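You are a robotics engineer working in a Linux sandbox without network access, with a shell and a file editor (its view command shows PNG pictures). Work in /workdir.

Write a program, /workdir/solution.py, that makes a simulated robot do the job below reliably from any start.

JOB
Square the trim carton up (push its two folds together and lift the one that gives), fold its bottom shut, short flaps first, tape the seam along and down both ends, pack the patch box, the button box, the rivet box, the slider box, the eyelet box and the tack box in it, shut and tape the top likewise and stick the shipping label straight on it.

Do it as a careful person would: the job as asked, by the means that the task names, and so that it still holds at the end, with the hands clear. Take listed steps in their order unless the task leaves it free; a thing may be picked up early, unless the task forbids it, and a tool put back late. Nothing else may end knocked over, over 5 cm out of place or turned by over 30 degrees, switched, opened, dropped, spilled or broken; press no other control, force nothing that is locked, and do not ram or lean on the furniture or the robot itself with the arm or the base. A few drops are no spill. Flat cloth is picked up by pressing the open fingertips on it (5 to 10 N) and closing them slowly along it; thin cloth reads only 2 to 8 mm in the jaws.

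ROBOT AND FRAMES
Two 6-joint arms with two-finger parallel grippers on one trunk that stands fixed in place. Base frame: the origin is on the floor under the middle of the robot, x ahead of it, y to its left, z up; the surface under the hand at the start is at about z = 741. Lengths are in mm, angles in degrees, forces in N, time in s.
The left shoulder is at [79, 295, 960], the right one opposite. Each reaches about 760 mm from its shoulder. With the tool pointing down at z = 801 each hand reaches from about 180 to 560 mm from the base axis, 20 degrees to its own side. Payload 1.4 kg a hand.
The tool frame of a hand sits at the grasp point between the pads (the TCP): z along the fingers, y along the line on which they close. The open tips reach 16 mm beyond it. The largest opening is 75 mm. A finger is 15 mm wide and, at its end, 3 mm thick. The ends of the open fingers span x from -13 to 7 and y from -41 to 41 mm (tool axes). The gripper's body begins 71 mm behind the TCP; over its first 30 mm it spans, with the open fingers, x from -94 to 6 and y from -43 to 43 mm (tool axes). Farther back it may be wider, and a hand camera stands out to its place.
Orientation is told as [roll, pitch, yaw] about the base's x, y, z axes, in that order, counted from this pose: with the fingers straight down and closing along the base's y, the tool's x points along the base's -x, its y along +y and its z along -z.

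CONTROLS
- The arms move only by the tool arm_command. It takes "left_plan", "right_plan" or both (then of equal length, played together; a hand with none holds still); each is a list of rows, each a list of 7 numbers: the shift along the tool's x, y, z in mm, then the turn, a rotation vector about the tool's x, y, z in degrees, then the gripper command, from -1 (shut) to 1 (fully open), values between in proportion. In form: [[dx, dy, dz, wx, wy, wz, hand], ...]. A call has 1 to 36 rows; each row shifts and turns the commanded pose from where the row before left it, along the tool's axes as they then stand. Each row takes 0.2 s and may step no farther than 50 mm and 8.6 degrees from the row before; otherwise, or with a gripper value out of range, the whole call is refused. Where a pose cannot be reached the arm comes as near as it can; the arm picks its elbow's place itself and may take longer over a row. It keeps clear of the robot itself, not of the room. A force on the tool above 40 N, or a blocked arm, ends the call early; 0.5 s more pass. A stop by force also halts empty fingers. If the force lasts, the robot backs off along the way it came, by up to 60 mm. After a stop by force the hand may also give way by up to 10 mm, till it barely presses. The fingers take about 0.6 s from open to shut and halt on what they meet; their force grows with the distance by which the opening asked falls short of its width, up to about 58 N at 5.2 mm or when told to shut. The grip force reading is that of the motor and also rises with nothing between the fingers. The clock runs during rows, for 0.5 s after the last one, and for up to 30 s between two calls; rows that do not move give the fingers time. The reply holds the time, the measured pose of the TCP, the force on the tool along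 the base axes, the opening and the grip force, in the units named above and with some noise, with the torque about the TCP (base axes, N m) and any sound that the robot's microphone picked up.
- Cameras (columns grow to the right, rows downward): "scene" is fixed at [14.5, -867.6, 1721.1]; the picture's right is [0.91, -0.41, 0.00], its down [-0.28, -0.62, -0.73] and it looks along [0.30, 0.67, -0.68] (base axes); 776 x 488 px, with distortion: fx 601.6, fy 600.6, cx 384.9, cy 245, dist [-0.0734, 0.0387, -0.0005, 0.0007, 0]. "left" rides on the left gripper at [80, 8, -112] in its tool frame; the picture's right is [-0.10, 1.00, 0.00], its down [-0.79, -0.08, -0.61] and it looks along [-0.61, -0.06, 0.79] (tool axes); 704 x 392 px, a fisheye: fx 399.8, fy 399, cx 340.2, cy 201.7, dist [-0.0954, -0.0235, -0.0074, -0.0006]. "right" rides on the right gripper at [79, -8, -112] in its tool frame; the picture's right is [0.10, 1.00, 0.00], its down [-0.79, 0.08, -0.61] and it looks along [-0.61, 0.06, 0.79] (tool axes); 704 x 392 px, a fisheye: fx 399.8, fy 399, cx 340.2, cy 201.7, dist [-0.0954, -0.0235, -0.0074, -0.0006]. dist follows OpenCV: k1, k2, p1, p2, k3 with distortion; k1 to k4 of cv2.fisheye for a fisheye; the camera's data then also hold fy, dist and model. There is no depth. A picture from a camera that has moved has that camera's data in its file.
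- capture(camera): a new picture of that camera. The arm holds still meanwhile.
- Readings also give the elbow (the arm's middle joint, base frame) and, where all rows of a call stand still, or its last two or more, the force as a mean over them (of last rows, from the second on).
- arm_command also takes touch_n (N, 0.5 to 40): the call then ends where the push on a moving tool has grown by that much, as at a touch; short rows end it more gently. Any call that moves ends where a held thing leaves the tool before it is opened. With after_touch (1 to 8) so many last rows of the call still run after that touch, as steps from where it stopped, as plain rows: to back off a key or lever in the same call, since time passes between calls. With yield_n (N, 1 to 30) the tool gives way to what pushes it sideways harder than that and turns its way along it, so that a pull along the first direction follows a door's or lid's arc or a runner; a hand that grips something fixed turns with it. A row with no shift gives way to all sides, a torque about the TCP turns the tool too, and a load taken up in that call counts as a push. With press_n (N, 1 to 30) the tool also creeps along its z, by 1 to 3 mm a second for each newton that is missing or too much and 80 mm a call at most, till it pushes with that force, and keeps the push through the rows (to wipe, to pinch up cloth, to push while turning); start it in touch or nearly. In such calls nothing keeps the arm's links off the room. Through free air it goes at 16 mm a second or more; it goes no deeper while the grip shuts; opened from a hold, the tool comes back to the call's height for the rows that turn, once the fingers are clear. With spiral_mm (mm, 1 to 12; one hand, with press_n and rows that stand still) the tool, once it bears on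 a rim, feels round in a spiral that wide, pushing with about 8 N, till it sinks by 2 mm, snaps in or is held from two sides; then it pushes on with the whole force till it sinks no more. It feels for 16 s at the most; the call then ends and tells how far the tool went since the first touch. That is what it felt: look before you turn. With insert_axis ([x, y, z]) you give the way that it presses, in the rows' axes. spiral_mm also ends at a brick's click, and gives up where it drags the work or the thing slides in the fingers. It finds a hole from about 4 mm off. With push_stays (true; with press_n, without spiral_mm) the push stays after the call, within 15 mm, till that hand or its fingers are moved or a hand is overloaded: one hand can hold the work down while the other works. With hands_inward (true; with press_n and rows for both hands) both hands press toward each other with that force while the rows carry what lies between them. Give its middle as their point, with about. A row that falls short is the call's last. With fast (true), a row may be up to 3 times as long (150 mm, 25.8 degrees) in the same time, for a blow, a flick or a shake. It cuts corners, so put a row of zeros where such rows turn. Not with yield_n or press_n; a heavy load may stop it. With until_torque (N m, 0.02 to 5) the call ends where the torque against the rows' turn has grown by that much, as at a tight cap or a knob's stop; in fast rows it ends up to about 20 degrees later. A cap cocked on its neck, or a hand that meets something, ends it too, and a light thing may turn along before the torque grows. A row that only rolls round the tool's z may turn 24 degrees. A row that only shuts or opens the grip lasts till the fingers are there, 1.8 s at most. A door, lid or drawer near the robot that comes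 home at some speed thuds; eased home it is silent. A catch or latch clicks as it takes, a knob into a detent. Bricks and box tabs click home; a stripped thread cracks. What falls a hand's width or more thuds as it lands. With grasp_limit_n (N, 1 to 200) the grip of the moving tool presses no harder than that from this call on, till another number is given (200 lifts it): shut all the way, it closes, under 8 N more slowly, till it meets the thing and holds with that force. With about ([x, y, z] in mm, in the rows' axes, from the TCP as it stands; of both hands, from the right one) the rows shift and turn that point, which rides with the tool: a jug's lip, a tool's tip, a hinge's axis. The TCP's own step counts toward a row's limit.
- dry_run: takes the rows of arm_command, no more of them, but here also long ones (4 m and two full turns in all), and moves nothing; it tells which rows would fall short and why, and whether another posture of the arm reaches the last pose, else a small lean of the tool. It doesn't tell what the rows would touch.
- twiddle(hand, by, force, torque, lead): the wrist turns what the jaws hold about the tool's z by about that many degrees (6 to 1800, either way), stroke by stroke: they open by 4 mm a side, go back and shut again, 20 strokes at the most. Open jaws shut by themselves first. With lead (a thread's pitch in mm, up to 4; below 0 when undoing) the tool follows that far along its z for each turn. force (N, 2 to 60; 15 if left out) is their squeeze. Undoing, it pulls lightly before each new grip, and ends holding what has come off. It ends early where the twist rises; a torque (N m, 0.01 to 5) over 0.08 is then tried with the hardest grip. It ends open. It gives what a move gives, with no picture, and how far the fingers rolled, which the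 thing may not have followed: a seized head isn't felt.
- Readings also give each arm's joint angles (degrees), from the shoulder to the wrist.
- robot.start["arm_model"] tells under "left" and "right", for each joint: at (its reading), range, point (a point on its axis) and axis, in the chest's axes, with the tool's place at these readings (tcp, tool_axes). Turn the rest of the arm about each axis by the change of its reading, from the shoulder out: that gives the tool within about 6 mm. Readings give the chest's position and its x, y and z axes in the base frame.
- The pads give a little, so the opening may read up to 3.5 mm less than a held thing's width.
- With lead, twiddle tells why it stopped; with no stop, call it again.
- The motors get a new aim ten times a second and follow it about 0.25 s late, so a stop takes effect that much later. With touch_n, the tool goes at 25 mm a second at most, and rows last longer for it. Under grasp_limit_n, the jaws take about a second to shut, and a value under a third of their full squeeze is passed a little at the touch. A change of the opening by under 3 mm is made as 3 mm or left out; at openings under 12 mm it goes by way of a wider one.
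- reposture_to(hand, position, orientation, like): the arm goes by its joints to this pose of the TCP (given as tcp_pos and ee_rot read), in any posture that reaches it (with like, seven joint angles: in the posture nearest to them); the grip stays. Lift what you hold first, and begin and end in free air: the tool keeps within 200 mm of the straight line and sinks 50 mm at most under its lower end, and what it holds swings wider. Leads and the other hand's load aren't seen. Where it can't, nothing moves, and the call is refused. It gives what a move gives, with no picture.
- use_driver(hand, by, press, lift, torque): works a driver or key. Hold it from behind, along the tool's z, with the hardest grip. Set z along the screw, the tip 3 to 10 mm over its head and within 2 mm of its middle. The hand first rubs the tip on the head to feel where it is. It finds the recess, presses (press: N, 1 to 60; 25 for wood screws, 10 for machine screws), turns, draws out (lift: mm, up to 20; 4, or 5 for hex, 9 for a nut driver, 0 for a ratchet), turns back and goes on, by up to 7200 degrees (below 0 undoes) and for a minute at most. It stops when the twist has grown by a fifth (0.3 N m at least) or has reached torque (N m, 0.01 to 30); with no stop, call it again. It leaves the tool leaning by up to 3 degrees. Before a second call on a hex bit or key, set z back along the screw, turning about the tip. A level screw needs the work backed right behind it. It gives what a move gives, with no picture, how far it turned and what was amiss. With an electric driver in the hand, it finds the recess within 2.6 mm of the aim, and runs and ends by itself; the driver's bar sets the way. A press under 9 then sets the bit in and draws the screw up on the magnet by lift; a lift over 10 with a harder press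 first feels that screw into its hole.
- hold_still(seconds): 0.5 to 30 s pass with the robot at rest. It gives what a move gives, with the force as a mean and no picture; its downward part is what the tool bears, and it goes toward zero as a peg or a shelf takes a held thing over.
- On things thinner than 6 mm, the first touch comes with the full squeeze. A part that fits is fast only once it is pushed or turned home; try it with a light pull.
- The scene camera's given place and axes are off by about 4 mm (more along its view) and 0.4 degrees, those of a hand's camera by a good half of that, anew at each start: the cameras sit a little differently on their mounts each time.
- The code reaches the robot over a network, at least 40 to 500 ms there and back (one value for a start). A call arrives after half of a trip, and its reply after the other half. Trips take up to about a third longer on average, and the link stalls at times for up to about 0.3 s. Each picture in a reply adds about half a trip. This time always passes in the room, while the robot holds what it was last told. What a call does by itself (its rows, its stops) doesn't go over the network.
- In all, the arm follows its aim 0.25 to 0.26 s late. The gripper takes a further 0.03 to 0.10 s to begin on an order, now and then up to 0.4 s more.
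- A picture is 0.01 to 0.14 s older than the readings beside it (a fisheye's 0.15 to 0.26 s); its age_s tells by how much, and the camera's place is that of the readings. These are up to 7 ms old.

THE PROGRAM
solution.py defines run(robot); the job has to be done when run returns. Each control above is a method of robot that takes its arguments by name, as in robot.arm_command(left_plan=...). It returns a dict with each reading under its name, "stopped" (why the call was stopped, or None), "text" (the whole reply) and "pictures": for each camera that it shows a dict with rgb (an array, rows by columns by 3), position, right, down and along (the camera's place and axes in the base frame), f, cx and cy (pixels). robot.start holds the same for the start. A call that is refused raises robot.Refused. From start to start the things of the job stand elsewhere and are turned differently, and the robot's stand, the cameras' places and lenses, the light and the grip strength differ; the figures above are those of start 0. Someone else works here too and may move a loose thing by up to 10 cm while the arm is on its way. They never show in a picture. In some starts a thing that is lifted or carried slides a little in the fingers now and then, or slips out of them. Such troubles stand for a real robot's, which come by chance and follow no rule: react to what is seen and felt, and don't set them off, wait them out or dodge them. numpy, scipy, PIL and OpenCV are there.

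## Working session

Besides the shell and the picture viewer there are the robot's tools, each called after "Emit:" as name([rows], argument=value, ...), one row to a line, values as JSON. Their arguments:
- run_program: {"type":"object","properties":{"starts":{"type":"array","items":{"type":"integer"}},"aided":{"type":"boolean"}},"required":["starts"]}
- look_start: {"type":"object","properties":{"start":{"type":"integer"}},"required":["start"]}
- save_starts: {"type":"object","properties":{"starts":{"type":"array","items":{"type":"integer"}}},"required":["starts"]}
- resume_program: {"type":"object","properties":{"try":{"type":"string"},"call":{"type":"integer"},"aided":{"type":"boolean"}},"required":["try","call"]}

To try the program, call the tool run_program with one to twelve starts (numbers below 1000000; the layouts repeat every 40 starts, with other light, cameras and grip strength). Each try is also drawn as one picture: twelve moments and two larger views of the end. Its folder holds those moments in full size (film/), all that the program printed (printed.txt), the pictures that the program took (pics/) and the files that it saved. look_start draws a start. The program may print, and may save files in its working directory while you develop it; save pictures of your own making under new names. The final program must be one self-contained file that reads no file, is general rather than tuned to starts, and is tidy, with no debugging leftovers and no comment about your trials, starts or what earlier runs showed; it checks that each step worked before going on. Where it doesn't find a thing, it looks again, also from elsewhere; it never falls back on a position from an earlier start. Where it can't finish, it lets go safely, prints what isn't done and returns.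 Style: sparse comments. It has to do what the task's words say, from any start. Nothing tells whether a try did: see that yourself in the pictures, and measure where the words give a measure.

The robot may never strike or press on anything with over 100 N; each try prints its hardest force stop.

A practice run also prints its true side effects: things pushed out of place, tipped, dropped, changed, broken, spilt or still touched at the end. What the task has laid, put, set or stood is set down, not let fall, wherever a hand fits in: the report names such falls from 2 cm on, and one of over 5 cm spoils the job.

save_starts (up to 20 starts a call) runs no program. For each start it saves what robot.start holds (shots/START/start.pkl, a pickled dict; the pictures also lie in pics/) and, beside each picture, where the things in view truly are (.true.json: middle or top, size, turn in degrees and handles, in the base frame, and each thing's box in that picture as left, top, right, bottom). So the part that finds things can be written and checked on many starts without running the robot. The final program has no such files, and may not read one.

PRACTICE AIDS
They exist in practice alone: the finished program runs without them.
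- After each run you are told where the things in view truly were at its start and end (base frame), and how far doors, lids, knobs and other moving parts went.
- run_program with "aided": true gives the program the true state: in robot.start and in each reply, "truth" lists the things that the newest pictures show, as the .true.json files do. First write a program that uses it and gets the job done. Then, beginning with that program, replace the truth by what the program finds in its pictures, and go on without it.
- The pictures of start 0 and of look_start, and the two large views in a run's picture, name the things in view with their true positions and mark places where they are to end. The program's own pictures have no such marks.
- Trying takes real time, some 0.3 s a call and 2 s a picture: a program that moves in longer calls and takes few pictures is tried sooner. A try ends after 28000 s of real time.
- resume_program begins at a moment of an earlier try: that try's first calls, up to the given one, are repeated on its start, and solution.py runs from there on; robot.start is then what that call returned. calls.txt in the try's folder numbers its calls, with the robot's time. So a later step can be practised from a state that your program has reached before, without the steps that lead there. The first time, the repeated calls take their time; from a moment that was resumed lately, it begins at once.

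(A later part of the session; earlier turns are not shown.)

View /workdir/tmp/m.png

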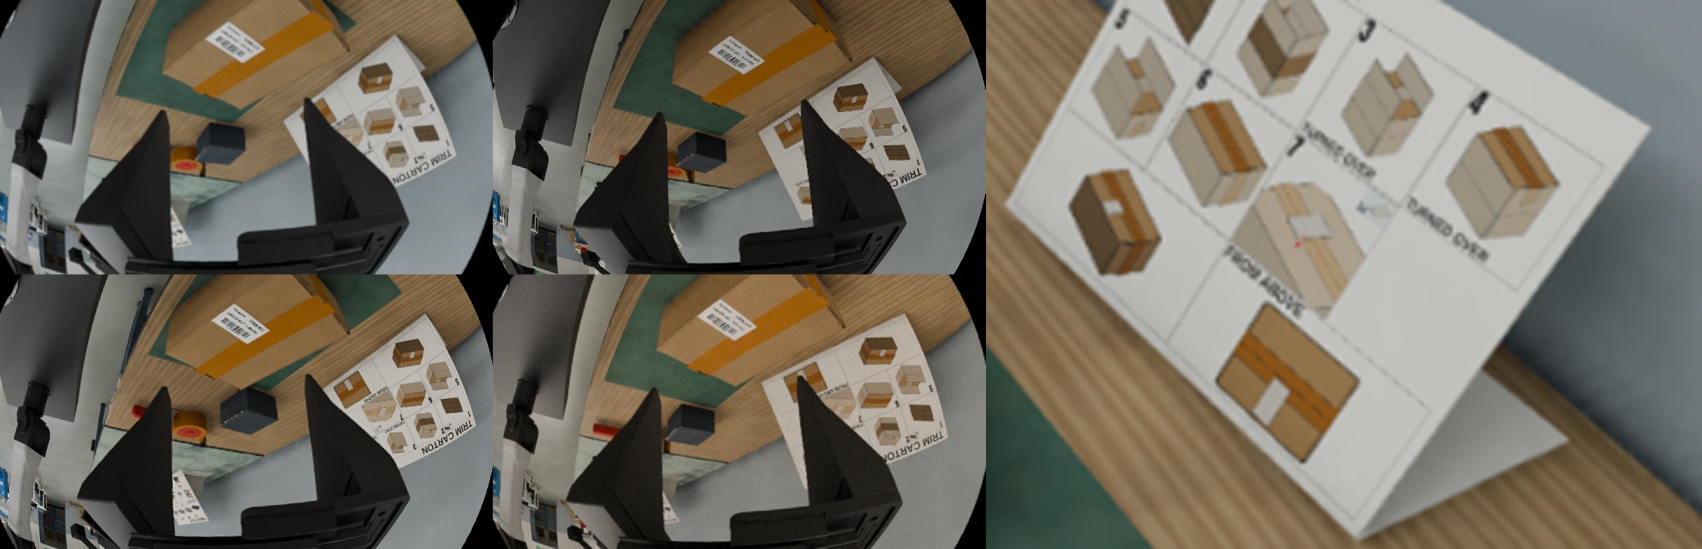

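```bash
cd /workdir && export OMP_NUM_THREADS=1 && S=3 NOMOCK=1 python3 mk.py t1.py && df -h /workdir | tail -1
```

```text
/dev/vda        252G   23G   59G  28% /
```

Emit:
run_program(starts=[271,272,273,274,275,276,277,278,279,251], aided=true)

```text
start 271: the program ran to its end; ended at 1572 s after 731 calls; force stops 0; side effects: none; picture: runs/133_start271/film.png
truly, at the start (base frame, mm): trim carton middle [521.0, -119.0, 743.0], turned -94.0 degrees; patch box middle [496.0, 110.0, 758.0], turned 171.0 degrees; trim carton inside top [477.0, -116.0, 829.0], turned -94.0 degrees; button box middle [629.0, 94.0, 757.0], turned 53.0 degrees; rivet box middle [365.0, 122.0, 755.0], turned -84.0 degrees; slider box middle [581.0, 261.0, 755.0], turned -51.0 degrees; eyelet box middle [724.0, 194.0, 754.0], turned -103.0 degrees; tack box middle [465.0, 274.0, 754.0], turned -113.0 degrees; shipping label middle [550.0, -509.0, 815.0], turned -86.0 degrees; trim carton front bottom flap middle [427.0, -113.0, 743.0], turned to 0.0 degrees (shut 90.0, open 0.0); trim carton left bottom flap middle [434.0, -78.0, 750.0], turned to 0.0 degrees (shut 90.0, open 0.0); trim carton back bottom flap middle [416.0, -282.0, 753.0], turned to 0.0 degrees (shut 90.0, open 0.0); trim carton right bottom flap middle [417.0, -318.0, 746.0], turned to -0.0 degrees (shut 90.0, open 0.0); trim carton left wall middle [523.0, -84.0, 750.0], turned to 2.0 degrees (shut 90.0, open 0.0); trim carton back wall middle [509.0, -289.0, 753.0], turned to 178.0 degrees (shut 90.0, open 0.0); trim carton left top flap middle [613.0, -90.0, 750.0], turned to 0.0 degrees (shut 90.0, open 0.0)
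truly, at the end (base frame, mm): trim carton middle [505.0, -15.0, 793.0], turned -103.0 degrees; shipping label middle [374.0, 10.0, 846.0], turned -12.0 degrees; trim carton right top flap middle [401.0, -76.0, 836.0], turned to 95.5 degrees (shut 90.0, open 0.0); trim carton back top flap middle [376.0, 7.0, 844.0], turned to 90.3 degrees (shut 90.0, open 0.0); trim carton left top flap middle [439.0, 77.0, 836.0], turned to 94.9 degrees (shut 90.0, open 0.0); trim carton right wall middle [393.0, -118.0, 793.0], turned to 87.7 degrees (shut 90.0, open 0.0); trim carton back wall middle [334.0, 17.0, 793.0], turned to 92.3 degrees (shut 90.0, open 0.0); trim carton front top flap middle [463.0, -6.0, 844.0], turned to 90.3 degrees (shut 90.0, open 0.0); trim carton left wall middle [446.0, 120.0, 793.0], turned to 87.7 degrees (shut 90.0, open 0.0); trim carton left bottom flap middle [439.0, 77.0, 749.0], turned to 93.2 degrees (shut 90.0, open 0.0); trim carton front bottom flap middle [463.0, -6.0, 743.0], turned to 90.0 degrees (shut 90.0, open 0.0)
truly, parts that move: trim carton front bottom flap turns from 90 (shut) to 0 (open) degrees: 0 at the start, -1.1 to 90.5 on the way, 90 at the end; trim carton left bottom flap turns from 90 (shut) to 0 (open) degrees: 0 at the start, 0 to 165.4 on the way, 93.2 at the end; trim carton back bottom flap turns from 90 (shut) to 0 (open) degrees: 0 at the start, -0.6 to 90.4 on the way, 90 at the end; trim carton right bottom flap turns from 90 (shut) to 0 (open) degrees: -0 at the start, -0 to 161.1 on the way, 93.6 at the end; trim carton left wall turns from 90 (shut) to 0 (open) degrees: 2 at the start, 2 to 135 on the way, 87.7 at the end; trim carton back wall turns from 90 (shut) to 0 (open) degrees: 178 at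 the start, 45 to 178 on the way, 92.3 at the end; trim carton left top flap turns from 90 (shut) to 0 (open) degrees: 0 at the start, 0 to 162.6 on the way, 94.9 at the end; trim carton front top flap turns from 90 (shut) to 0 (open) degrees: 0 at the start, 0 to 90.4 on the way, 90.3 at the end

start 272: the program ran to its end; ended at 1227 s after 600 calls; force stops 0; side effects: none; picture: runs/133_start272/film.png
truly, at the start (base frame, mm): trim carton middle [375.0, -25.0, 743.0], turned -90.0 degrees; patch box middle [381.0, 275.0, 758.0], turned -178.0 degrees; trim carton inside top [330.0, -25.0, 829.0], turned -90.0 degrees; button box middle [265.0, 204.0, 757.0], turned -118.0 degrees; rivet box middle [404.0, 197.0, 755.0], turned 41.0 degrees; slider box middle [231.0, 306.0, 755.0], turned 162.0 degrees; eyelet box middle [576.0, -22.0, 755.0], turned 44.0 degrees; tack box middle [578.0, 303.0, 754.0], turned -145.0 degrees; shipping label middle [450.0, -415.0, 815.0], turned -90.0 degrees; trim carton front bottom flap middle [281.0, -25.0, 743.0], turned to 0.0 degrees (shut 90.0, open 0.0); trim carton left bottom flap middle [285.0, 10.0, 750.0], turned to 0.0 degrees (shut 90.0, open 0.0); trim carton back bottom flap middle [281.0, -195.0, 753.0], turned to 0.0 degrees (shut 90.0, open 0.0); trim carton left wall middle [375.0, 10.0, 750.0], turned to 2.0 degrees (shut 90.0, open 0.0); trim carton back wall middle [375.0, -195.0, 753.0], turned to 178.0 degrees (shut 90.0, open 0.0); trim carton right bottom flap middle [285.0, -230.0, 746.0], turned to -0.0 degrees (shut 90.0, open 0.0); trim carton right wall middle [375.0, -230.0, 746.0], turned to 2.0 degrees (shut 90.0, open 0.0)
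truly, at the end (base frame, mm): trim carton middle [375.0, -25.0, 743.0], turned -90.0 degrees; patch box middle [381.0, 275.0, 758.0], turned -178.0 degrees; trim carton inside top [330.0, -25.0, 829.0], turned -90.0 degrees; button box middle [265.0, 204.0, 757.0], turned -118.0 degrees; rivet box middle [404.0, 197.0, 755.0], turned 41.0 degrees; slider box middle [231.0, 306.0, 755.0], turned 162.0 degrees; eyelet box middle [576.0, -22.0, 755.0], turned 44.0 degrees; tack box middle [578.0, 303.0, 754.0], turned -145.0 degrees; shipping label middle [450.0, -415.0, 815.0], turned -90.0 degrees; trim carton back bottom flap middle [281.0, -195.0, 753.0], turned to 0.0 degrees (shut 90.0, open 0.0); trim carton back wall middle [375.0, -195.0, 753.0], turned to 178.0 degrees (shut 90.0, open 0.0); trim carton right bottom flap middle [285.0, -230.0, 746.0], turned to -0.0 degrees (shut 90.0, open 0.0); trim carton right wall middle [375.0, -230.0, 746.0], turned to 2.0 degrees (shut 90.0, open 0.0); trim carton front bottom flap middle [281.0, -25.0, 743.0], turned to 0.0 degrees (shut 90.0, open 0.0); trim carton left bottom flap middle [285.0, 10.0, 750.0], turned to 0.0 degrees (shut 90.0, open 0.0); folded small jeans middle [303.0, 878.0, 779.0], turned -179.0 degrees
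truly, parts that move: trim carton front bottom flap turns from 90 (shut) to 0 (open) degrees: 0 at the start, 0 to 0 on the way, 0 at the end; trim carton left bottom flap turns from 90 (shut) to 0 (open) degrees: 0 at the start, 0 to 0 on the way, 0 at the end; trim carton back bottom flap turns from 90 (shut) to 0 (open) degrees: 0 at the start, 0 to 0 on the way, 0 at the end; trim carton left wall turns from 90 (shut) to 0 (open) degrees: 2 at the start, 2 to 2 on the way, 2 at the end; trim carton back wall turns from 90 (shut) to 0 (open) degrees: 178 at the start, 178 to 178 on the way, 178 at the end; trim carton right bottom flap turns from 90 (shut) to 0 (open) degrees: -0 at the start, -0 to -0 on the way, -0 at the end; trim carton right wall turns from 90 (shut) to 0 (open) degrees: 2 at the start, 2 to 2 on the way, 2 at the end; trim carton front top flap turns from 90 (shut) to 0 (open) degrees: 0 at the start, 0 to 0 on the way, 0 at the end

start 273: the program ran to its end; ended at 1508 s after 745 calls; force stops 0; side effects: none; picture: runs/133_start273/film.png
truly, at the start (base frame, mm): trim carton middle [436.0, -9.0, 743.0], turned -73.0 degrees; patch box middle [569.0, 208.0, 758.0], turned -76.0 degrees; trim carton inside top [393.0, -22.0, 829.0], turned -73.0 degrees; button box middle [620.0, 35.0, 758.0], turned -133.0 degrees; rivet box middle [321.0, 338.0, 755.0], turned -98.0 degrees; slider box middle [543.0, 321.0, 755.0], turned 146.0 degrees; eyelet box middle [404.0, 272.0, 754.0], turned -120.0 degrees; tack box middle [482.0, 438.0, 754.0], turned -26.0 degrees; shipping label middle [503.0, -351.0, 815.0], turned -94.0 degrees; red tape gun middle [398.0, -525.0, 769.0], turned 3.0 degrees; trim carton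 right bottom flap middle [408.0, -232.0, 746.0], turned to -0.0 degrees (shut 90.0, open 0.0); trim carton back bottom flap middle [394.0, -199.0, 753.0], turned to 0.0 degrees (shut 90.0, open 0.0); label feeder middle [564.0, -355.0, 777.0], turned -94.0 degrees; trim carton back wall middle [484.0, -172.0, 753.0], turned to 178.0 degrees (shut 90.0, open 0.0); trim carton front bottom flap middle [346.0, -36.0, 743.0], turned to 0.0 degrees (shut 90.0, open 0.0); trim carton back top flap middle [574.0, -145.0, 753.0], turned to 0.0 degrees (shut 90.0, open 0.0)
truly, at the end (base frame, mm): trim carton middle [507.0, -14.0, 793.0], turned -103.0 degrees; shipping label middle [375.0, 9.0, 846.0], turned -14.0 degrees; trim carton right top flap middle [403.0, -74.0, 837.0], turned to 94.5 degrees (shut 90.0, open 0.0); trim carton back top flap middle [379.0, 9.0, 844.0], turned to 90.3 degrees (shut 90.0, open 0.0); trim carton left top flap middle [441.0, 79.0, 838.0], turned to 92.7 degrees (shut 90.0, open 0.0); trim carton right wall middle [395.0, -116.0, 793.0], turned to 87.7 degrees (shut 90.0, open 0.0); trim carton back wall middle [337.0, 19.0, 793.0], turned to 92.3 degrees (shut 90.0, open 0.0); trim carton left wall middle [449.0, 121.0, 793.0], turned to 87.7 degrees (shut 90.0, open 0.0); trim carton front top flap middle [465.0, -4.0, 844.0], turned to 90.2 degrees (shut 90.0, open 0.0)
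truly, parts that move: trim carton right bottom flap turns from 90 (shut) to 0 (open) degrees: -0 at the start, -0 to 159.4 on the way, 93.1 at the end; trim carton back bottom flap turns from 90 (shut) to 0 (open) degrees: 0 at the start, 0 to 90.4 on the way, 90 at the end; trim carton back wall turns from 90 (shut) to 0 (open) degrees: 178 at the start, 45 to 178 on the way, 92.3 at the end; trim carton front bottom flap turns from 90 (shut) to 0 (open) degrees: 0 at the start, -0.8 to 90.5 on the way, 90 at the end; trim carton back top flap turns from 90 (shut) to 0 (open) degrees: 0 at the start, -1.2 to 90.4 on the way, 90.3 at the end; trim carton left bottom flap turns from 90 (shut) to 0 (open) degrees: 0 at the start, 0 to 164.3 on the way, 93.2 at the end; trim carton left wall turns from 90 (shut) to 0 (open) degrees: 2 at the start, 2 to 135 on the way, 87.7 at the end; trim carton front top flap turns from 90 (shut) to 0 (open) degrees: 0 at the start, 0 to 90.4 on the way, 90.2 at the end

start 274: the program ran to its end; ended at 1491 s after 714 calls; force stops 0; side effects: none; picture: runs/133_start274/film.png
truly, at the start (base frame, mm): trim carton middle [425.0, -125.0, 743.0], turned -90.0 degrees; patch box middle [643.0, 181.0, 758.0], turned -51.0 degrees; trim carton inside top [380.0, -125.0, 829.0], turned -90.0 degrees; button box middle [348.0, 89.0, 757.0], turned -173.0 degrees; rivet box middle [287.0, 221.0, 755.0], turned -8.0 degrees; slider box middle [387.0, 197.0, 755.0], turned 31.0 degrees; eyelet box middle [253.0, 76.0, 754.0], turned 121.0 degrees; tack box middle [586.0, 73.0, 754.0], turned -84.0 degrees; shipping label middle [500.0, -515.0, 815.0], turned -90.0 degrees; trim carton back bottom flap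 middle [331.0, -295.0, 753.0], turned to 0.0 degrees (shut 90.0, open 0.0); trim carton front bottom flap middle [331.0, -125.0, 743.0], turned to 0.0 degrees (shut 90.0, open 0.0); trim carton back wall middle [425.0, -295.0, 753.0], turned to 178.0 degrees (shut 90.0, open 0.0); trim carton left bottom flap middle [335.0, -90.0, 750.0], turned to 0.0 degrees (shut 90.0, open 0.0); trim carton right bottom flap middle [335.0, -330.0, 746.0], turned to -0.0 degrees (shut 90.0, open 0.0); trim carton left wall middle [425.0, -90.0, 750.0], turned to 2.0 degrees (shut 90.0, open 0.0); trim carton right wall middle [425.0, -330.0, 746.0], turned to 2.0 degrees (shut 90.0, open 0.0)
truly, at the end (base frame, mm): trim carton middle [503.0, -18.0, 793.0], turned -104.0 degrees; shipping label middle [372.0, 10.0, 846.0], turned -14.0 degrees; trim carton right top flap middle [397.0, -76.0, 836.0], turned to 95.9 degrees (shut 90.0, open 0.0); trim carton back top flap middle [375.0, 8.0, 844.0], turned to 90.3 degrees (shut 90.0, open 0.0); trim carton left top flap middle [439.0, 77.0, 837.0], turned to 94.8 degrees (shut 90.0, open 0.0); trim carton right wall middle [388.0, -117.0, 793.0], turned to 87.7 degrees (shut 90.0, open 0.0); trim carton back wall middle [333.0, 19.0, 793.0], turned to 92.3 degrees (shut 90.0, open 0.0); trim carton front top flap middle [461.0, -7.0, 844.0], turned to 90.3 degrees (shut 90.0, open 0.0); trim carton left wall middle [448.0, 119.0, 793.0], turned to 87.7 degrees (shut 90.0, open 0.0); trim carton left bottom flap middle [439.0, 76.0, 746.0], turned to 89.7 degrees (shut 90.0, open 0.0); trim carton front bottom flap middle [461.0, -7.0, 743.0], turned to 90.0 degrees (shut 90.0, open 0.0)
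truly, parts that move: trim carton back bottom flap turns from 90 (shut) to 0 (open) degrees: 0 at the start, 0 to 90.4 on the way, 90 at the end; trim carton front bottom flap turns from 90 (shut) to 0 (open) degrees: 0 at the start, -0.3 to 90.4 on the way, 90 at the end; trim carton back wall turns from 90 (shut) to 0 (open) degrees: 178 at the start, 45 to 178 on the way, 92.3 at the end; trim carton left bottom flap turns from 90 (shut) to 0 (open) degrees: 0 at the start, 0 to 158.9 on the way, 89.7 at the end; trim carton right bottom flap turns from 90 (shut) to 0 (open) degrees: -0 at the start, -0 to 160.4 on the way, 93.4 at the end; trim carton left wall turns from 90 (shut) to 0 (open) degrees: 2 at the start, 2 to 135 on the way, 87.7 at the end; trim carton right wall turns from 90 (shut) to 0 (open) degrees: 2 at the start, 2 to 135 on the way, 87.7 at the end; trim carton left top flap turns from 90 (shut) to 0 (open) degrees: 0 at the start, 0 to 162.6 on the way, 94.8 at the end

start 275: the program ran to its end; ended at 1418 s after 705 calls; force stops 0; side effects: none; picture: runs/133_start275/film.png
truly, at the start (base frame, mm): trim carton middle [425.0, -75.0, 743.0], turned -90.0 degrees; patch box middle [529.0, 265.0, 758.0], turned -51.0 degrees; trim carton inside top [380.0, -75.0, 829.0], turned -90.0 degrees; button box middle [396.0, 107.0, 757.0], turned 22.0 degrees; rivet box middle [389.0, 310.0, 755.0], turned -76.0 degrees; slider box middle [291.0, 272.0, 755.0], turned 103.0 degrees; eyelet box middle [393.0, 208.0, 754.0], turned -176.0 degrees; tack box middle [625.0, 289.0, 754.0], turned 76.0 degrees; shipping label middle [500.0, -465.0, 815.0], turned -90.0 degrees; trim carton front bottom flap middle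 [331.0, -75.0, 743.0], turned to 0.0 degrees (shut 90.0, open 0.0); trim carton left bottom flap middle [335.0, -40.0, 750.0], turned to 0.0 degrees (shut 90.0, open 0.0); trim carton left wall middle [425.0, -40.0, 750.0], turned to 2.0 degrees (shut 90.0, open 0.0); trim carton back bottom flap middle [331.0, -245.0, 753.0], turned to 0.0 degrees (shut 90.0, open 0.0); trim carton back wall middle [425.0, -245.0, 753.0], turned to 178.0 degrees (shut 90.0, open 0.0); trim carton right bottom flap middle [335.0, -280.0, 746.0], turned to -0.0 degrees (shut 90.0, open 0.0); trim carton left top flap middle [515.0, -40.0, 750.0], turned to 0.0 degrees (shut 90.0, open 0.0)
truly, at the end (base frame, mm): trim carton middle [504.0, -17.0, 793.0], turned -104.0 degrees; shipping label middle [374.0, 7.0, 846.0], turned -14.0 degrees; trim carton right top flap middle [399.0, -76.0, 836.0], turned to 95.4 degrees (shut 90.0, open 0.0); trim carton back top flap middle [376.0, 7.0, 844.0], turned to 90.3 degrees (shut 90.0, open 0.0); trim carton left top flap middle [439.0, 76.0, 835.0], turned to 96.3 degrees (shut 90.0, open 0.0); trim carton right wall middle [390.0, -118.0, 793.0], turned to 87.7 degrees (shut 90.0, open 0.0); trim carton back wall middle [334.0, 17.0, 793.0], turned to 92.3 degrees (shut 90.0, open 0.0); trim carton front top flap middle [462.0, -7.0, 844.0], turned to 90.3 degrees (shut 90.0, open 0.0); trim carton left wall middle [447.0, 119.0, 793.0], turned to 87.7 degrees (shut 90.0, open 0.0); trim carton front bottom flap middle [462.0, -7.0, 743.0], turned to 90.0 degrees (shut 90.0, open 0.0)
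truly, parts that move: trim carton front bottom flap turns from 90 (shut) to 0 (open) degrees: 0 at the start, -1 to 90.5 on the way, 90 at the end; trim carton left bottom flap turns from 90 (shut) to 0 (open) degrees: 0 at the start, 0 to 169.3 on the way, 95.5 at the end; trim carton left wall turns from 90 (shut) to 0 (open) degrees: 2 at the start, 2 to 135 on the way, 87.7 at the end; trim carton back bottom flap turns from 90 (shut) to 0 (open) degrees: 0 at the start, 0 to 90.5 on the way, 90 at the end; trim carton back wall turns from 90 (shut) to 0 (open) degrees: 178 at the start, 45 to 178 on the way, 92.3 at the end; trim carton right bottom flap turns from 90 (shut) to 0 (open) degrees: -0 at the start, -0 to 161.4 on the way, 94.1 at the end; trim carton left top flap turns from 90 (shut) to 0 (open) degrees: 0 at the start, 0 to 164.1 on the way, 96.3 at the end; trim carton front top flap turns from 90 (shut) to 0 (open) degrees: 0 at the start, 0 to 90.4 on the way, 90.3 at the end

start 276: the program ran to its end; ended at 1341 s after 714 calls; force stops 0; side effects: none; picture: runs/133_start276/film.png
truly, at the start (base frame, mm): trim carton middle [417.0, -2.0, 743.0], turned -94.0 degrees; patch box middle [571.0, 327.0, 758.0], turned -22.0 degrees; trim carton inside top [373.0, 0.0, 829.0], turned -94.0 degrees; button box middle [335.0, 276.0, 757.0], turned 30.0 degrees; rivet box middle [438.0, 410.0, 755.0], turned -169.0 degrees; slider box middle [428.0, 262.0, 755.0], turned -82.0 degrees; eyelet box middle [672.0, -25.0, 754.0], turned -79.0 degrees; tack box middle [538.0, 243.0, 754.0], turned -81.0 degrees; shipping label middle [578.0, -360.0, 815.0], turned -88.0 degrees; trim carton front bottom flap middle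 [324.0, 3.0, 743.0], turned to 0.0 degrees (shut 90.0, open 0.0); trim carton back bottom flap middle [313.0, -166.0, 753.0], turned to 0.0 degrees (shut 90.0, open 0.0); trim carton left bottom flap middle [330.0, 38.0, 750.0], turned to 0.0 degrees (shut 90.0, open 0.0); trim carton right bottom flap middle [315.0, -201.0, 746.0], turned to -0.0 degrees (shut 90.0, open 0.0); trim carton left wall middle [419.0, 33.0, 750.0], turned to 2.0 degrees (shut 90.0, open 0.0); trim carton back wall middle [407.0, -172.0, 753.0], turned to 178.0 degrees (shut 90.0, open 0.0); trim carton right wall middle [404.0, -207.0, 746.0], turned to 2.0 degrees (shut 90.0, open 0.0)
truly, at the end (base frame, mm): trim carton middle [507.0, -16.0, 793.0], turned -103.0 degrees; shipping label middle [377.0, 8.0, 846.0], turned -12.0 degrees; trim carton right top flap middle [403.0, -76.0, 836.0], turned to 96.0 degrees (shut 90.0, open 0.0); trim carton back top flap middle [379.0, 7.0, 844.0], turned to 90.3 degrees (shut 90.0, open 0.0); trim carton left top flap middle [441.0, 77.0, 839.0], turned to 91.5 degrees (shut 90.0, open 0.0); trim carton right wall middle [395.0, -119.0, 793.0], turned to 87.7 degrees (shut 90.0, open 0.0); trim carton back wall middle [336.0, 16.0, 793.0], turned to 92.3 degrees (shut 90.0, open 0.0); trim carton left wall middle [449.0, 119.0, 793.0], turned to 87.7 degrees (shut 90.0, open 0.0); trim carton front top flap middle [465.0, -6.0, 844.0], turned to 90.2 degrees (shut 90.0, open 0.0); trim carton left bottom flap middle [441.0, 77.0, 747.0], turned to 89.9 degrees (shut 90.0, open 0.0)
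truly, parts that move: trim carton front bottom flap turns from 90 (shut) to 0 (open) degrees: 0 at the start, -2.3 to 90.4 on the way, 90 at the end; trim carton back bottom flap turns from 90 (shut) to 0 (open) degrees: 0 at the start, -5.4 to 90.4 on the way, 90 at the end; trim carton left bottom flap turns from 90 (shut) to 0 (open) degrees: 0 at the start, 0 to 160.7 on the way, 89.9 at the end; trim carton right bottom flap turns from 90 (shut) to 0 (open) degrees: -0 at the start, -0 to 160.2 on the way, 90.6 at the end; trim carton left wall turns from 90 (shut) to 0 (open) degrees: 2 at the start, 2 to 135 on the way, 87.7 at the end; trim carton back wall turns from 90 (shut) to 0 (open) degrees: 178 at the start, 45 to 178 on the way, 92.3 at the end; trim carton right wall turns from 90 (shut) to 0 (open) degrees: 2 at the start, 2 to 135 on the way, 87.7 at the end; trim carton front top flap turns from 90 (shut) to 0 (open) degrees: 0 at the start, 0 to 90.3 on the way, 90.2 at the end

start 277: the program ran to its end; ended at 1534 s after 756 calls; force stops 0; side effects: none; picture: runs/133_start277/film.png
truly, at the start (base frame, mm): trim carton middle [363.0, -5.0, 743.0], turned -92.0 degrees; patch box middle [335.0, 420.0, 758.0], turned -16.0 degrees; trim carton inside top [319.0, -4.0, 829.0], turned -92.0 degrees; button box middle [467.0, 478.0, 757.0], turned 144.0 degrees; rivet box middle [261.0, 312.0, 755.0], turned -133.0 degrees; slider box middle [380.0, 272.0, 755.0], turned 115.0 degrees; eyelet box middle [471.0, 290.0, 754.0], turned 83.0 degrees; tack box middle [259.0, 204.0, 754.0], turned 165.0 degrees; shipping label middle [618.0, -292.0, 815.0], turned -104.0 degrees; trim carton front bottom flap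 middle [270.0, -3.0, 743.0], turned to 0.0 degrees (shut 90.0, open 0.0); trim carton left bottom flap middle [275.0, 32.0, 750.0], turned to 0.0 degrees (shut 90.0, open 0.0); trim carton left wall middle [364.0, 30.0, 750.0], turned to 2.0 degrees (shut 90.0, open 0.0); trim carton back bottom flap middle [265.0, -172.0, 753.0], turned to 0.0 degrees (shut 90.0, open 0.0); trim carton back wall middle [358.0, -175.0, 753.0], turned to 178.0 degrees (shut 90.0, open 0.0); trim carton left top flap middle [454.0, 27.0, 750.0], turned to 0.0 degrees (shut 90.0, open 0.0); trim carton front top flap middle [457.0, -8.0, 743.0], turned to 0.0 degrees (shut 90.0, open 0.0)
truly, at the end (base frame, mm): trim carton middle [503.0, -15.0, 793.0], turned -103.0 degrees; shipping label middle [371.0, 11.0, 847.0], turned -14.0 degrees; trim carton right top flap middle [398.0, -75.0, 836.0], turned to 96.1 degrees (shut 90.0, open 0.0); trim carton back top flap middle [374.0, 8.0, 844.0], turned to 90.3 degrees (shut 90.0, open 0.0); trim carton left top flap middle [437.0, 78.0, 836.0], turned to 96.0 degrees (shut 90.0, open 0.0); trim carton right wall middle [390.0, -117.0, 793.0], turned to 87.7 degrees (shut 90.0, open 0.0); trim carton back wall middle [332.0, 18.0, 793.0], turned to 92.3 degrees (shut 90.0, open 0.0); trim carton left wall middle [445.0, 120.0, 793.0], turned to 87.7 degrees (shut 90.0, open 0.0); trim carton front top flap middle [461.0, -5.0, 844.0], turned to 89.7 degrees (shut 90.0, open 0.0)
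truly, parts that move: trim carton front bottom flap turns from 90 (shut) to 0 (open) degrees: 0 at the start, -0.9 to 90.5 on the way, 90 at the end; trim carton left bottom flap turns from 90 (shut) to 0 (open) degrees: 0 at the start, 0 to 164.9 on the way, 92.8 at the end; trim carton left wall turns from 90 (shut) to 0 (open) degrees: 2 at the start, 2 to 135 on the way, 87.7 at the end; trim carton back bottom flap turns from 90 (shut) to 0 (open) degrees: 0 at the start, 0 to 90.4 on the way, 90 at the end; trim carton back wall turns from 90 (shut) to 0 (open) degrees: 178 at the start, 45 to 178 on the way, 92.3 at the end; trim carton left top flap turns from 90 (shut) to 0 (open) degrees: 0 at the start, 0 to 164.6 on the way, 96 at the end; trim carton front top flap turns from 90 (shut) to 0 (open) degrees: 0 at the start, 0 to 90.4 on the way, 89.7 at the end; trim carton back top flap turns from 90 (shut) to 0 (open) degrees: 0 at the start, -1.3 to 90.5 on the way, 90.3 at the end

start 278: the program ran to its end; ended at 1373 s after 697 calls; force stops 0; side effects: none; picture: runs/133_start278/film.png
truly, at the start (base frame, mm): trim carton middle [428.0, -52.0, 743.0], turned -85.0 degrees; patch box middle [608.0, 251.0, 758.0], turned 55.0 degrees; trim carton inside top [384.0, -55.0, 829.0], turned -85.0 degrees; button box middle [392.0, 337.0, 757.0], turned 98.0 degrees; rivet box middle [429.0, 249.0, 755.0], turned -20.0 degrees; slider box middle [561.0, 341.0, 755.0], turned 18.0 degrees; eyelet box middle [557.0, 160.0, 754.0], turned -162.0 degrees; tack box middle [330.0, 223.0, 754.0], turned 133.0 degrees; shipping label middle [552.0, -402.0, 815.0], turned -91.0 degrees; trim carton left bottom flap middle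 [336.0, -24.0, 750.0], turned to 0.0 degrees (shut 90.0, open 0.0); trim carton front bottom flap middle [335.0, -59.0, 743.0], turned to 0.0 degrees (shut 90.0, open 0.0); trim carton left wall middle [426.0, -17.0, 750.0], turned to 2.0 degrees (shut 90.0, open 0.0); trim carton back bottom flap middle [348.0, -229.0, 753.0], turned to 0.0 degrees (shut 90.0, open 0.0); trim carton right bottom flap middle [355.0, -263.0, 746.0], turned to -0.0 degrees (shut 90.0, open 0.0); trim carton back wall middle [442.0, -221.0, 753.0], turned to 178.0 degrees (shut 90.0, open 0.0); trim carton left top flap middle [515.0, -10.0, 750.0], turned to 0.0 degrees (shut 90.0, open 0.0)
truly, at the end (base frame, mm): trim carton middle [504.0, -16.0, 793.0], turned -104.0 degrees; shipping label middle [375.0, 13.0, 846.0], turned -14.0 degrees; trim carton right top flap middle [398.0, -74.0, 835.0], turned to 96.4 degrees (shut 90.0, open 0.0); trim carton back top flap middle [376.0, 10.0, 844.0], turned to 90.3 degrees (shut 90.0, open 0.0); trim carton left top flap middle [440.0, 78.0, 838.0], turned to 93.5 degrees (shut 90.0, open 0.0); trim carton right wall middle [388.0, -116.0, 793.0], turned to 87.7 degrees (shut 90.0, open 0.0); trim carton back wall middle [334.0, 20.0, 793.0], turned to 92.3 degrees (shut 90.0, open 0.0); trim carton front top flap middle [462.0, -6.0, 844.0], turned to 90.2 degrees (shut 90.0, open 0.0); trim carton left wall middle [449.0, 120.0, 793.0], turned to 87.7 degrees (shut 90.0, open 0.0); trim carton front bottom flap middle [462.0, -6.0, 743.0], turned to 90.0 degrees (shut 90.0, open 0.0)
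truly, parts that move: trim carton left bottom flap turns from 90 (shut) to 0 (open) degrees: 0 at the start, 0 to 163.8 on the way, 91.5 at the end; trim carton front bottom flap turns from 90 (shut) to 0 (open) degrees: 0 at the start, -1.6 to 90.4 on the way, 90 at the end; trim carton left wall turns from 90 (shut) to 0 (open) degrees: 2 at the start, 2 to 135 on the way, 87.7 at the end; trim carton back bottom flap turns from 90 (shut) to 0 (open) degrees: 0 at the start, -2 to 90.4 on the way, 90 at the end; trim carton right bottom flap turns from 90 (shut) to 0 (open) degrees: -0 at the start, -0 to 161.5 on the way, 93.3 at the end; trim carton back wall turns from 90 (shut) to 0 (open) degrees: 178 at the start, 45 to 178 on the way, 92.3 at the end; trim carton left top flap turns from 90 (shut) to 0 (open) degrees: 0 at the start, 0 to 161.3 on the way, 93.5 at the end; trim carton front top flap turns from 90 (shut) to 0 (open) degrees: 0 at the start, 0 to 90.4 on the way, 90.2 at the end

start 279: the program ran to its end; ended at 1433 s after 769 calls; force stops 0; side effects: none; picture: runs/133_start279/film.png
truly, at the start (base frame, mm): trim carton middle [255.0, -91.0, 743.0], turned -88.0 degrees; patch box middle [512.0, 267.0, 758.0], turned 82.0 degrees; trim carton inside top [210.0, -92.0, 829.0], turned -88.0 degrees; button box middle [392.0, 184.0, 757.0], turned 165.0 degrees; rivet box middle [283.0, 253.0, 755.0], turned -18.0 degrees; slider box middle [418.0, 277.0, 755.0], turned 45.0 degrees; eyelet box middle [535.0, 26.0, 754.0], turned -47.0 degrees; tack box middle [497.0, 112.0, 754.0], turned -152.0 degrees; shipping label middle [517.0, -452.0, 815.0], turned -97.0 degrees; trim carton front top flap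 middle [349.0, -88.0, 743.0], turned to 0.0 degrees (shut 90.0, open 0.0); trim carton left top flap middle [344.0, -53.0, 750.0], turned to 0.0 degrees (shut 90.0, open 0.0); trim carton left wall middle [254.0, -56.0, 750.0], turned to 2.0 degrees (shut 90.0, open 0.0); trim carton back top flap middle [353.0, -258.0, 753.0], turned to 0.0 degrees (shut 90.0, open 0.0); trim carton back wall middle [259.0, -261.0, 753.0], turned to 178.0 degrees (shut 90.0, open 0.0); trim carton front bottom flap middle [161.0, -93.0, 743.0], turned to 0.0 degrees (shut 90.0, open 0.0); trim carton left bottom flap middle [164.0, -58.0, 750.0], turned to 0.0 degrees (shut 90.0, open 0.0)
truly, at the end (base frame, mm): trim carton middle [503.0, -17.0, 793.0], turned -105.0 degrees; shipping label middle [375.0, 13.0, 846.0], turned -15.0 degrees; trim carton right top flap middle [397.0, -74.0, 836.0], turned to 95.9 degrees (shut 90.0, open 0.0); trim carton back top flap middle [375.0, 10.0, 844.0], turned to 90.3 degrees (shut 90.0, open 0.0); trim carton left top flap middle [439.0, 78.0, 838.0], turned to 92.6 degrees (shut 90.0, open 0.0); trim carton right wall middle [387.0, -116.0, 793.0], turned to 87.7 degrees (shut 90.0, open 0.0); trim carton back wall middle [333.0, 20.0, 793.0], turned to 92.3 degrees (shut 90.0, open 0.0); trim carton left wall middle [449.0, 120.0, 793.0], turned to 87.7 degrees (shut 90.0, open 0.0); trim carton front top flap middle [461.0, -6.0, 844.0], turned to 90.2 degrees (shut 90.0, open 0.0); trim carton front bottom flap middle [461.0, -6.0, 743.0], turned to 90.0 degrees (shut 90.0, open 0.0)
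truly, parts that move: trim carton front top flap turns from 90 (shut) to 0 (open) degrees: 0 at the start, 0 to 90.3 on the way, 90.2 at the end; trim carton left top flap turns from 90 (shut) to 0 (open) degrees: 0 at the start, 0 to 160.5 on the way, 92.6 at the end; trim carton left wall turns from 90 (shut) to 0 (open) degrees: 2 at the start, 2 to 135 on the way, 87.7 at the end; trim carton back top flap turns from 90 (shut) to 0 (open) degrees: 0 at the start, -0.7 to 90.4 on the way, 90.3 at the end; trim carton back wall turns from 90 (shut) to 0 (open) degrees: 178 at the start, 45 to 178 on the way, 92.3 at the end; trim carton front bottom flap turns from 90 (shut) to 0 (open) degrees: 0 at the start, -0.5 to 90.5 on the way, 90 at the end; trim carton left bottom flap turns from 90 (shut) to 0 (open) degrees: 0 at the start, 0 to 168.5 on the way, 94.1 at the end; trim carton back bottom flap turns from 90 (shut) to 0 (open) degrees: 0 at the start, 0 to 90.5 on the way, 90 at the end

start 251: the program ran to its end; ended at 1343 s after 685 calls; force stops 0; side effects: none; picture: runs/133_start251/film.png
truly, at the start (base frame, mm): trim carton middle [402.0, -32.0, 743.0], turned -105.0 degrees; patch box middle [488.0, 307.0, 758.0], turned -25.0 degrees; trim carton inside top [359.0, -20.0, 829.0], turned -105.0 degrees; button box middle [503.0, 174.0, 757.0], turned 166.0 degrees; rivet box middle [293.0, 221.0, 755.0], turned 5.0 degrees; slider box middle [390.0, 196.0, 755.0], turned 25.0 degrees; eyelet box middle [403.0, 330.0, 754.0], turned 102.0 degrees; tack box middle [289.0, 366.0, 754.0], turned 159.0 degrees; shipping label middle [449.0, -405.0, 815.0], turned -88.0 degrees; trim carton back bottom flap middle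 [268.0, -172.0, 753.0], turned to 0.0 degrees (shut 90.0, open 0.0); trim carton back wall middle [358.0, -196.0, 753.0], turned to 178.0 degrees (shut 90.0, open 0.0); trim carton front bottom flap middle [312.0, -7.0, 743.0], turned to 0.0 degrees (shut 90.0, open 0.0); trim carton left bottom flap middle [324.0, 25.0, 750.0], turned to 0.0 degrees (shut 90.0, open 0.0); trim carton right bottom flap middle [262.0, -206.0, 746.0], turned to -0.0 degrees (shut 90.0, open 0.0); trim carton left wall middle [411.0, 2.0, 750.0], turned to 2.0 degrees (shut 90.0, open 0.0); trim carton right wall middle [349.0, -230.0, 746.0], turned to 2.0 degrees (shut 90.0, open 0.0)
truly, at the end (base frame, mm): trim carton middle [506.0, -16.0, 793.0], turned -104.0 degrees; shipping label middle [371.0, 8.0, 846.0], turned -14.0 degrees; trim carton right top flap middle [400.0, -73.0, 835.0], turned to 96.5 degrees (shut 90.0, open 0.0); trim carton back top flap middle [378.0, 11.0, 844.0], turned to 90.3 degrees (shut 90.0, open 0.0); trim carton right wall middle [391.0, -115.0, 793.0], turned to 87.7 degrees (shut 90.0, open 0.0); trim carton left top flap middle [442.0, 79.0, 836.0], turned to 95.7 degrees (shut 90.0, open 0.0); trim carton back wall middle [336.0, 21.0, 793.0], turned to 92.3 degrees (shut 90.0, open 0.0); trim carton front top flap middle [464.0, -5.0, 844.0], turned to 90.2 degrees (shut 90.0, open 0.0); trim carton left wall middle [451.0, 121.0, 793.0], turned to 87.7 degrees (shut 90.0, open 0.0); trim carton front bottom flap middle [464.0, -5.0, 743.0], turned to 90.0 degrees (shut 90.0, open 0.0)
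truly, parts that move: trim carton back bottom flap turns from 90 (shut) to 0 (open) degrees: 0 at the start, 0 to 90.4 on the way, 90 at the end; trim carton back wall turns from 90 (shut) to 0 (open) degrees: 178 at the start, 45 to 178 on the way, 92.3 at the end; trim carton front bottom flap turns from 90 (shut) to 0 (open) degrees: 0 at the start, -1 to 90.5 on the way, 90 at the end; trim carton left bottom flap turns from 90 (shut) to 0 (open) degrees: 0 at the start, 0 to 167.1 on the way, 94.3 at the end; trim carton right bottom flap turns from 90 (shut) to 0 (open) degrees: -0 at the start, -0 to 160.1 on the way, 93.6 at the end; trim carton left wall turns from 90 (shut) to 0 (open) degrees: 2 at the start, 2 to 135 on the way, 87.7 at the end; trim carton right wall turns from 90 (shut) to 0 (open) degrees: 2 at the start, 2 to 135 on the way, 87.7 at the end; trim carton front top flap turns from 90 (shut) to 0 (open) degrees: 0 at the start, 0 to 90.4 on the way, 90.2 at the end
```

```bash
cd /workdir && cp old/final_132.py solution.py; N=10 ./sm.sh 133 | grep -v "held thing left the tool" | cut -c1-200; head -30 runs/133_start272/log.txt | cut -c1-200; ls runs/133_start272 | head -30
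```

```text
-- 133_start251: == 20 press the label down: call 679, t=1331 (real 55)
  SHORT #156 right row 1 (row 1: the arm can't take that pose from this posture; short by 0.0 mm and 4.0 degrees)
-- 133_start271: == 20 press the label down: call 725, t=1558 (real 58)
#446 TROUBLE the eyelet box lies otherwise than planned for pack>free>shift_one>pick>grasp:2113
#451 nudge left 72,-19,-67 depth 4 from [725.4 193.4] by -29,6,0 room 22
-- 133_start272: 
#60 TROUBLE the slider box is not to be seen survey>look_for_box>look_for:1511
#120 TROUBLE the slider box is not to be seen survey>look_for_box>look_for:1511
#180 TROUBLE the slider box is not to be seen survey>look_for_box>look_for:1511
#240 TROUBLE the slider box is not to be seen survey>look_for_box>look_for:1511
#300 TROUBLE the slider box is not to be seen survey>look_for_box>look_for:1511
#360 TROUBLE the slider box is not to be seen survey>look_for_box>look_for:1511
#420 TROUBLE the slider box is not to be seen survey>look_for_box>look_for:1511
#480 TROUBLE the slider box is not to be seen survey>look_for_box>look_for:1511
#540 TROUBLE the slider box is not to be seen survey>look_for_box>look_for:1511
#600 TROUBLE the slider box is not to be seen survey>look_for_box>look_for:1511
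-- 133_start273: == 20 press the label down: call 739, t=1496 (real 49)
#52 TROUBLE the patch box is not where it was make_room>clear_work_area>shift_one>pick>grasp>see_box_again>see_box:2077
-- 133_start274: == 20 press the label down: call 708, t=1478 (real 50)
-- 133_start275: == 20 press the label down: call 699, t=1405 (real 53)
-- 133_start276: == 20 press the label down: call 708, t=1329 (real 50)
#78 TROUBLE the eyelet box lies otherwise than planned for make_room>clear_work_area>shift_one>pick>grasp:2113
#83 nudge right 55,15,-82 depth 16 from [673.5 -24.8] by -11,49,0 room 18
  KEY #609 heard rip, snap, rip
-- 133_start277: == 20 press the label down: call 750, t=1521 (real 49)
#56 TROUBLE a held thing slipped out of the fingers make_room>clear_work_area>shift_one>pick>go>play:400
#351 TROUBLE the patch box is not where it was pack>pick>grasp>see_box:2077
#420 TROUBLE a held thing slipped out of the fingers pack>put_in>travel>play:400
-- 133_start278: == 20 press the label down: call 691, t=1361 (real 54)
-- 133_start279: == 20 press the label down: call 763, t=1422 (real 49)
#37 TROUBLE the rivet box is not where it was make_room>clear_work_area>shift_one>pick>grasp>see_box_again>see_box:2077
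#668 TROUBLE a held thing slipped out of the fingers return_gun>move_gun>put_gun>go>play:400
#30 calibration: 3991 pairs, median miss 0.57 px
#30 survey
#30 leaflet 636,-30,741 -0
#30 tack box found 574,304,755 39 h28 e -3,3,1 4.3 tilt 0 sup 44,88,878 40,93,225 39,88,212 21,32,283
#30 eyelet box found 573,-23,755 43 h28 e -3,1,0 -0.7 tilt 1 sup 21,37,402
#45 search slider box
#60 search slider box
#60 TROUBLE the slider box is not to be seen survey:1493>look_for_box:2064>look_for:1511
#90 calibration: 4566 pairs, median miss 0.58 px
#90 survey
#90 leaflet 636,-30,741 -0
#90 tack box found 573,301,755 38 h28 e -5,2,1 3.5 tilt 0 sup 45,88,945 42,95,159 37,80,229 23,43,317
#90 eyelet box found 574,-24,755 44 h28 e -3,1,0 -0.4 tilt 1 sup 19,37,353
#105 search slider box
#120 search slider box
#120 TROUBLE the slider box is not to be seen survey:1493>look_for_box:2064>look_for:1511
#150 calibration: 4431 pairs, median miss 0.57 px
#150 survey
#150 leaflet 636,-30,741 -1
#150 tack box found 574,300,755 36 h28 e -5,0,1 0.5 tilt 0 sup 44,87,943 42,93,157 36,80,232 26,50,318
#150 eyelet box found 573,-24,755 43 h28 e -3,0,0 -0.7 tilt 1 sup 22,44,379
#165 search slider box
#180 search slider box
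#180 TROUBLE the slider box is not to be seen survey:1493>look_for_box:2064>look_for:1511
#210 calibration: 4516 pairs, median miss 0.54 px
#210 survey
#210 leaflet 636,-30,741 -1
#210 tack box found 574,300,755 36 h28 e -5,0,1 0.9 tilt 0 sup 45,88,950 42,94,159 36,80,234 25,46,315
#210 eyelet box found 574,-24,755 43 h28 e -3,0,0 -1.3 tilt 1 sup 22,41,353
#225 search slider box
calls.txt
film
film.png
log.txt
pics
printed.txt
see_030_survey.pkl
see_045_search.pkl
see_060_search.pkl
see_090_survey.pkl
see_105_search.pkl
see_120_search.pkl
see_150_survey.pkl
see_165_search.pkl
see_180_search.pkl
see_210_survey.pkl
see_225_search.pkl
see_240_search.pkl
see_270_survey.pkl
see_285_search.pkl
see_300_search.pkl
see_330_survey.pkl
see_345_search.pkl
see_360_search.pkl
see_390_survey.pkl
see_405_search.pkl
see_420_search.pkl
see_450_survey.pkl
see_465_search.pkl
see_480_search.pkl
```

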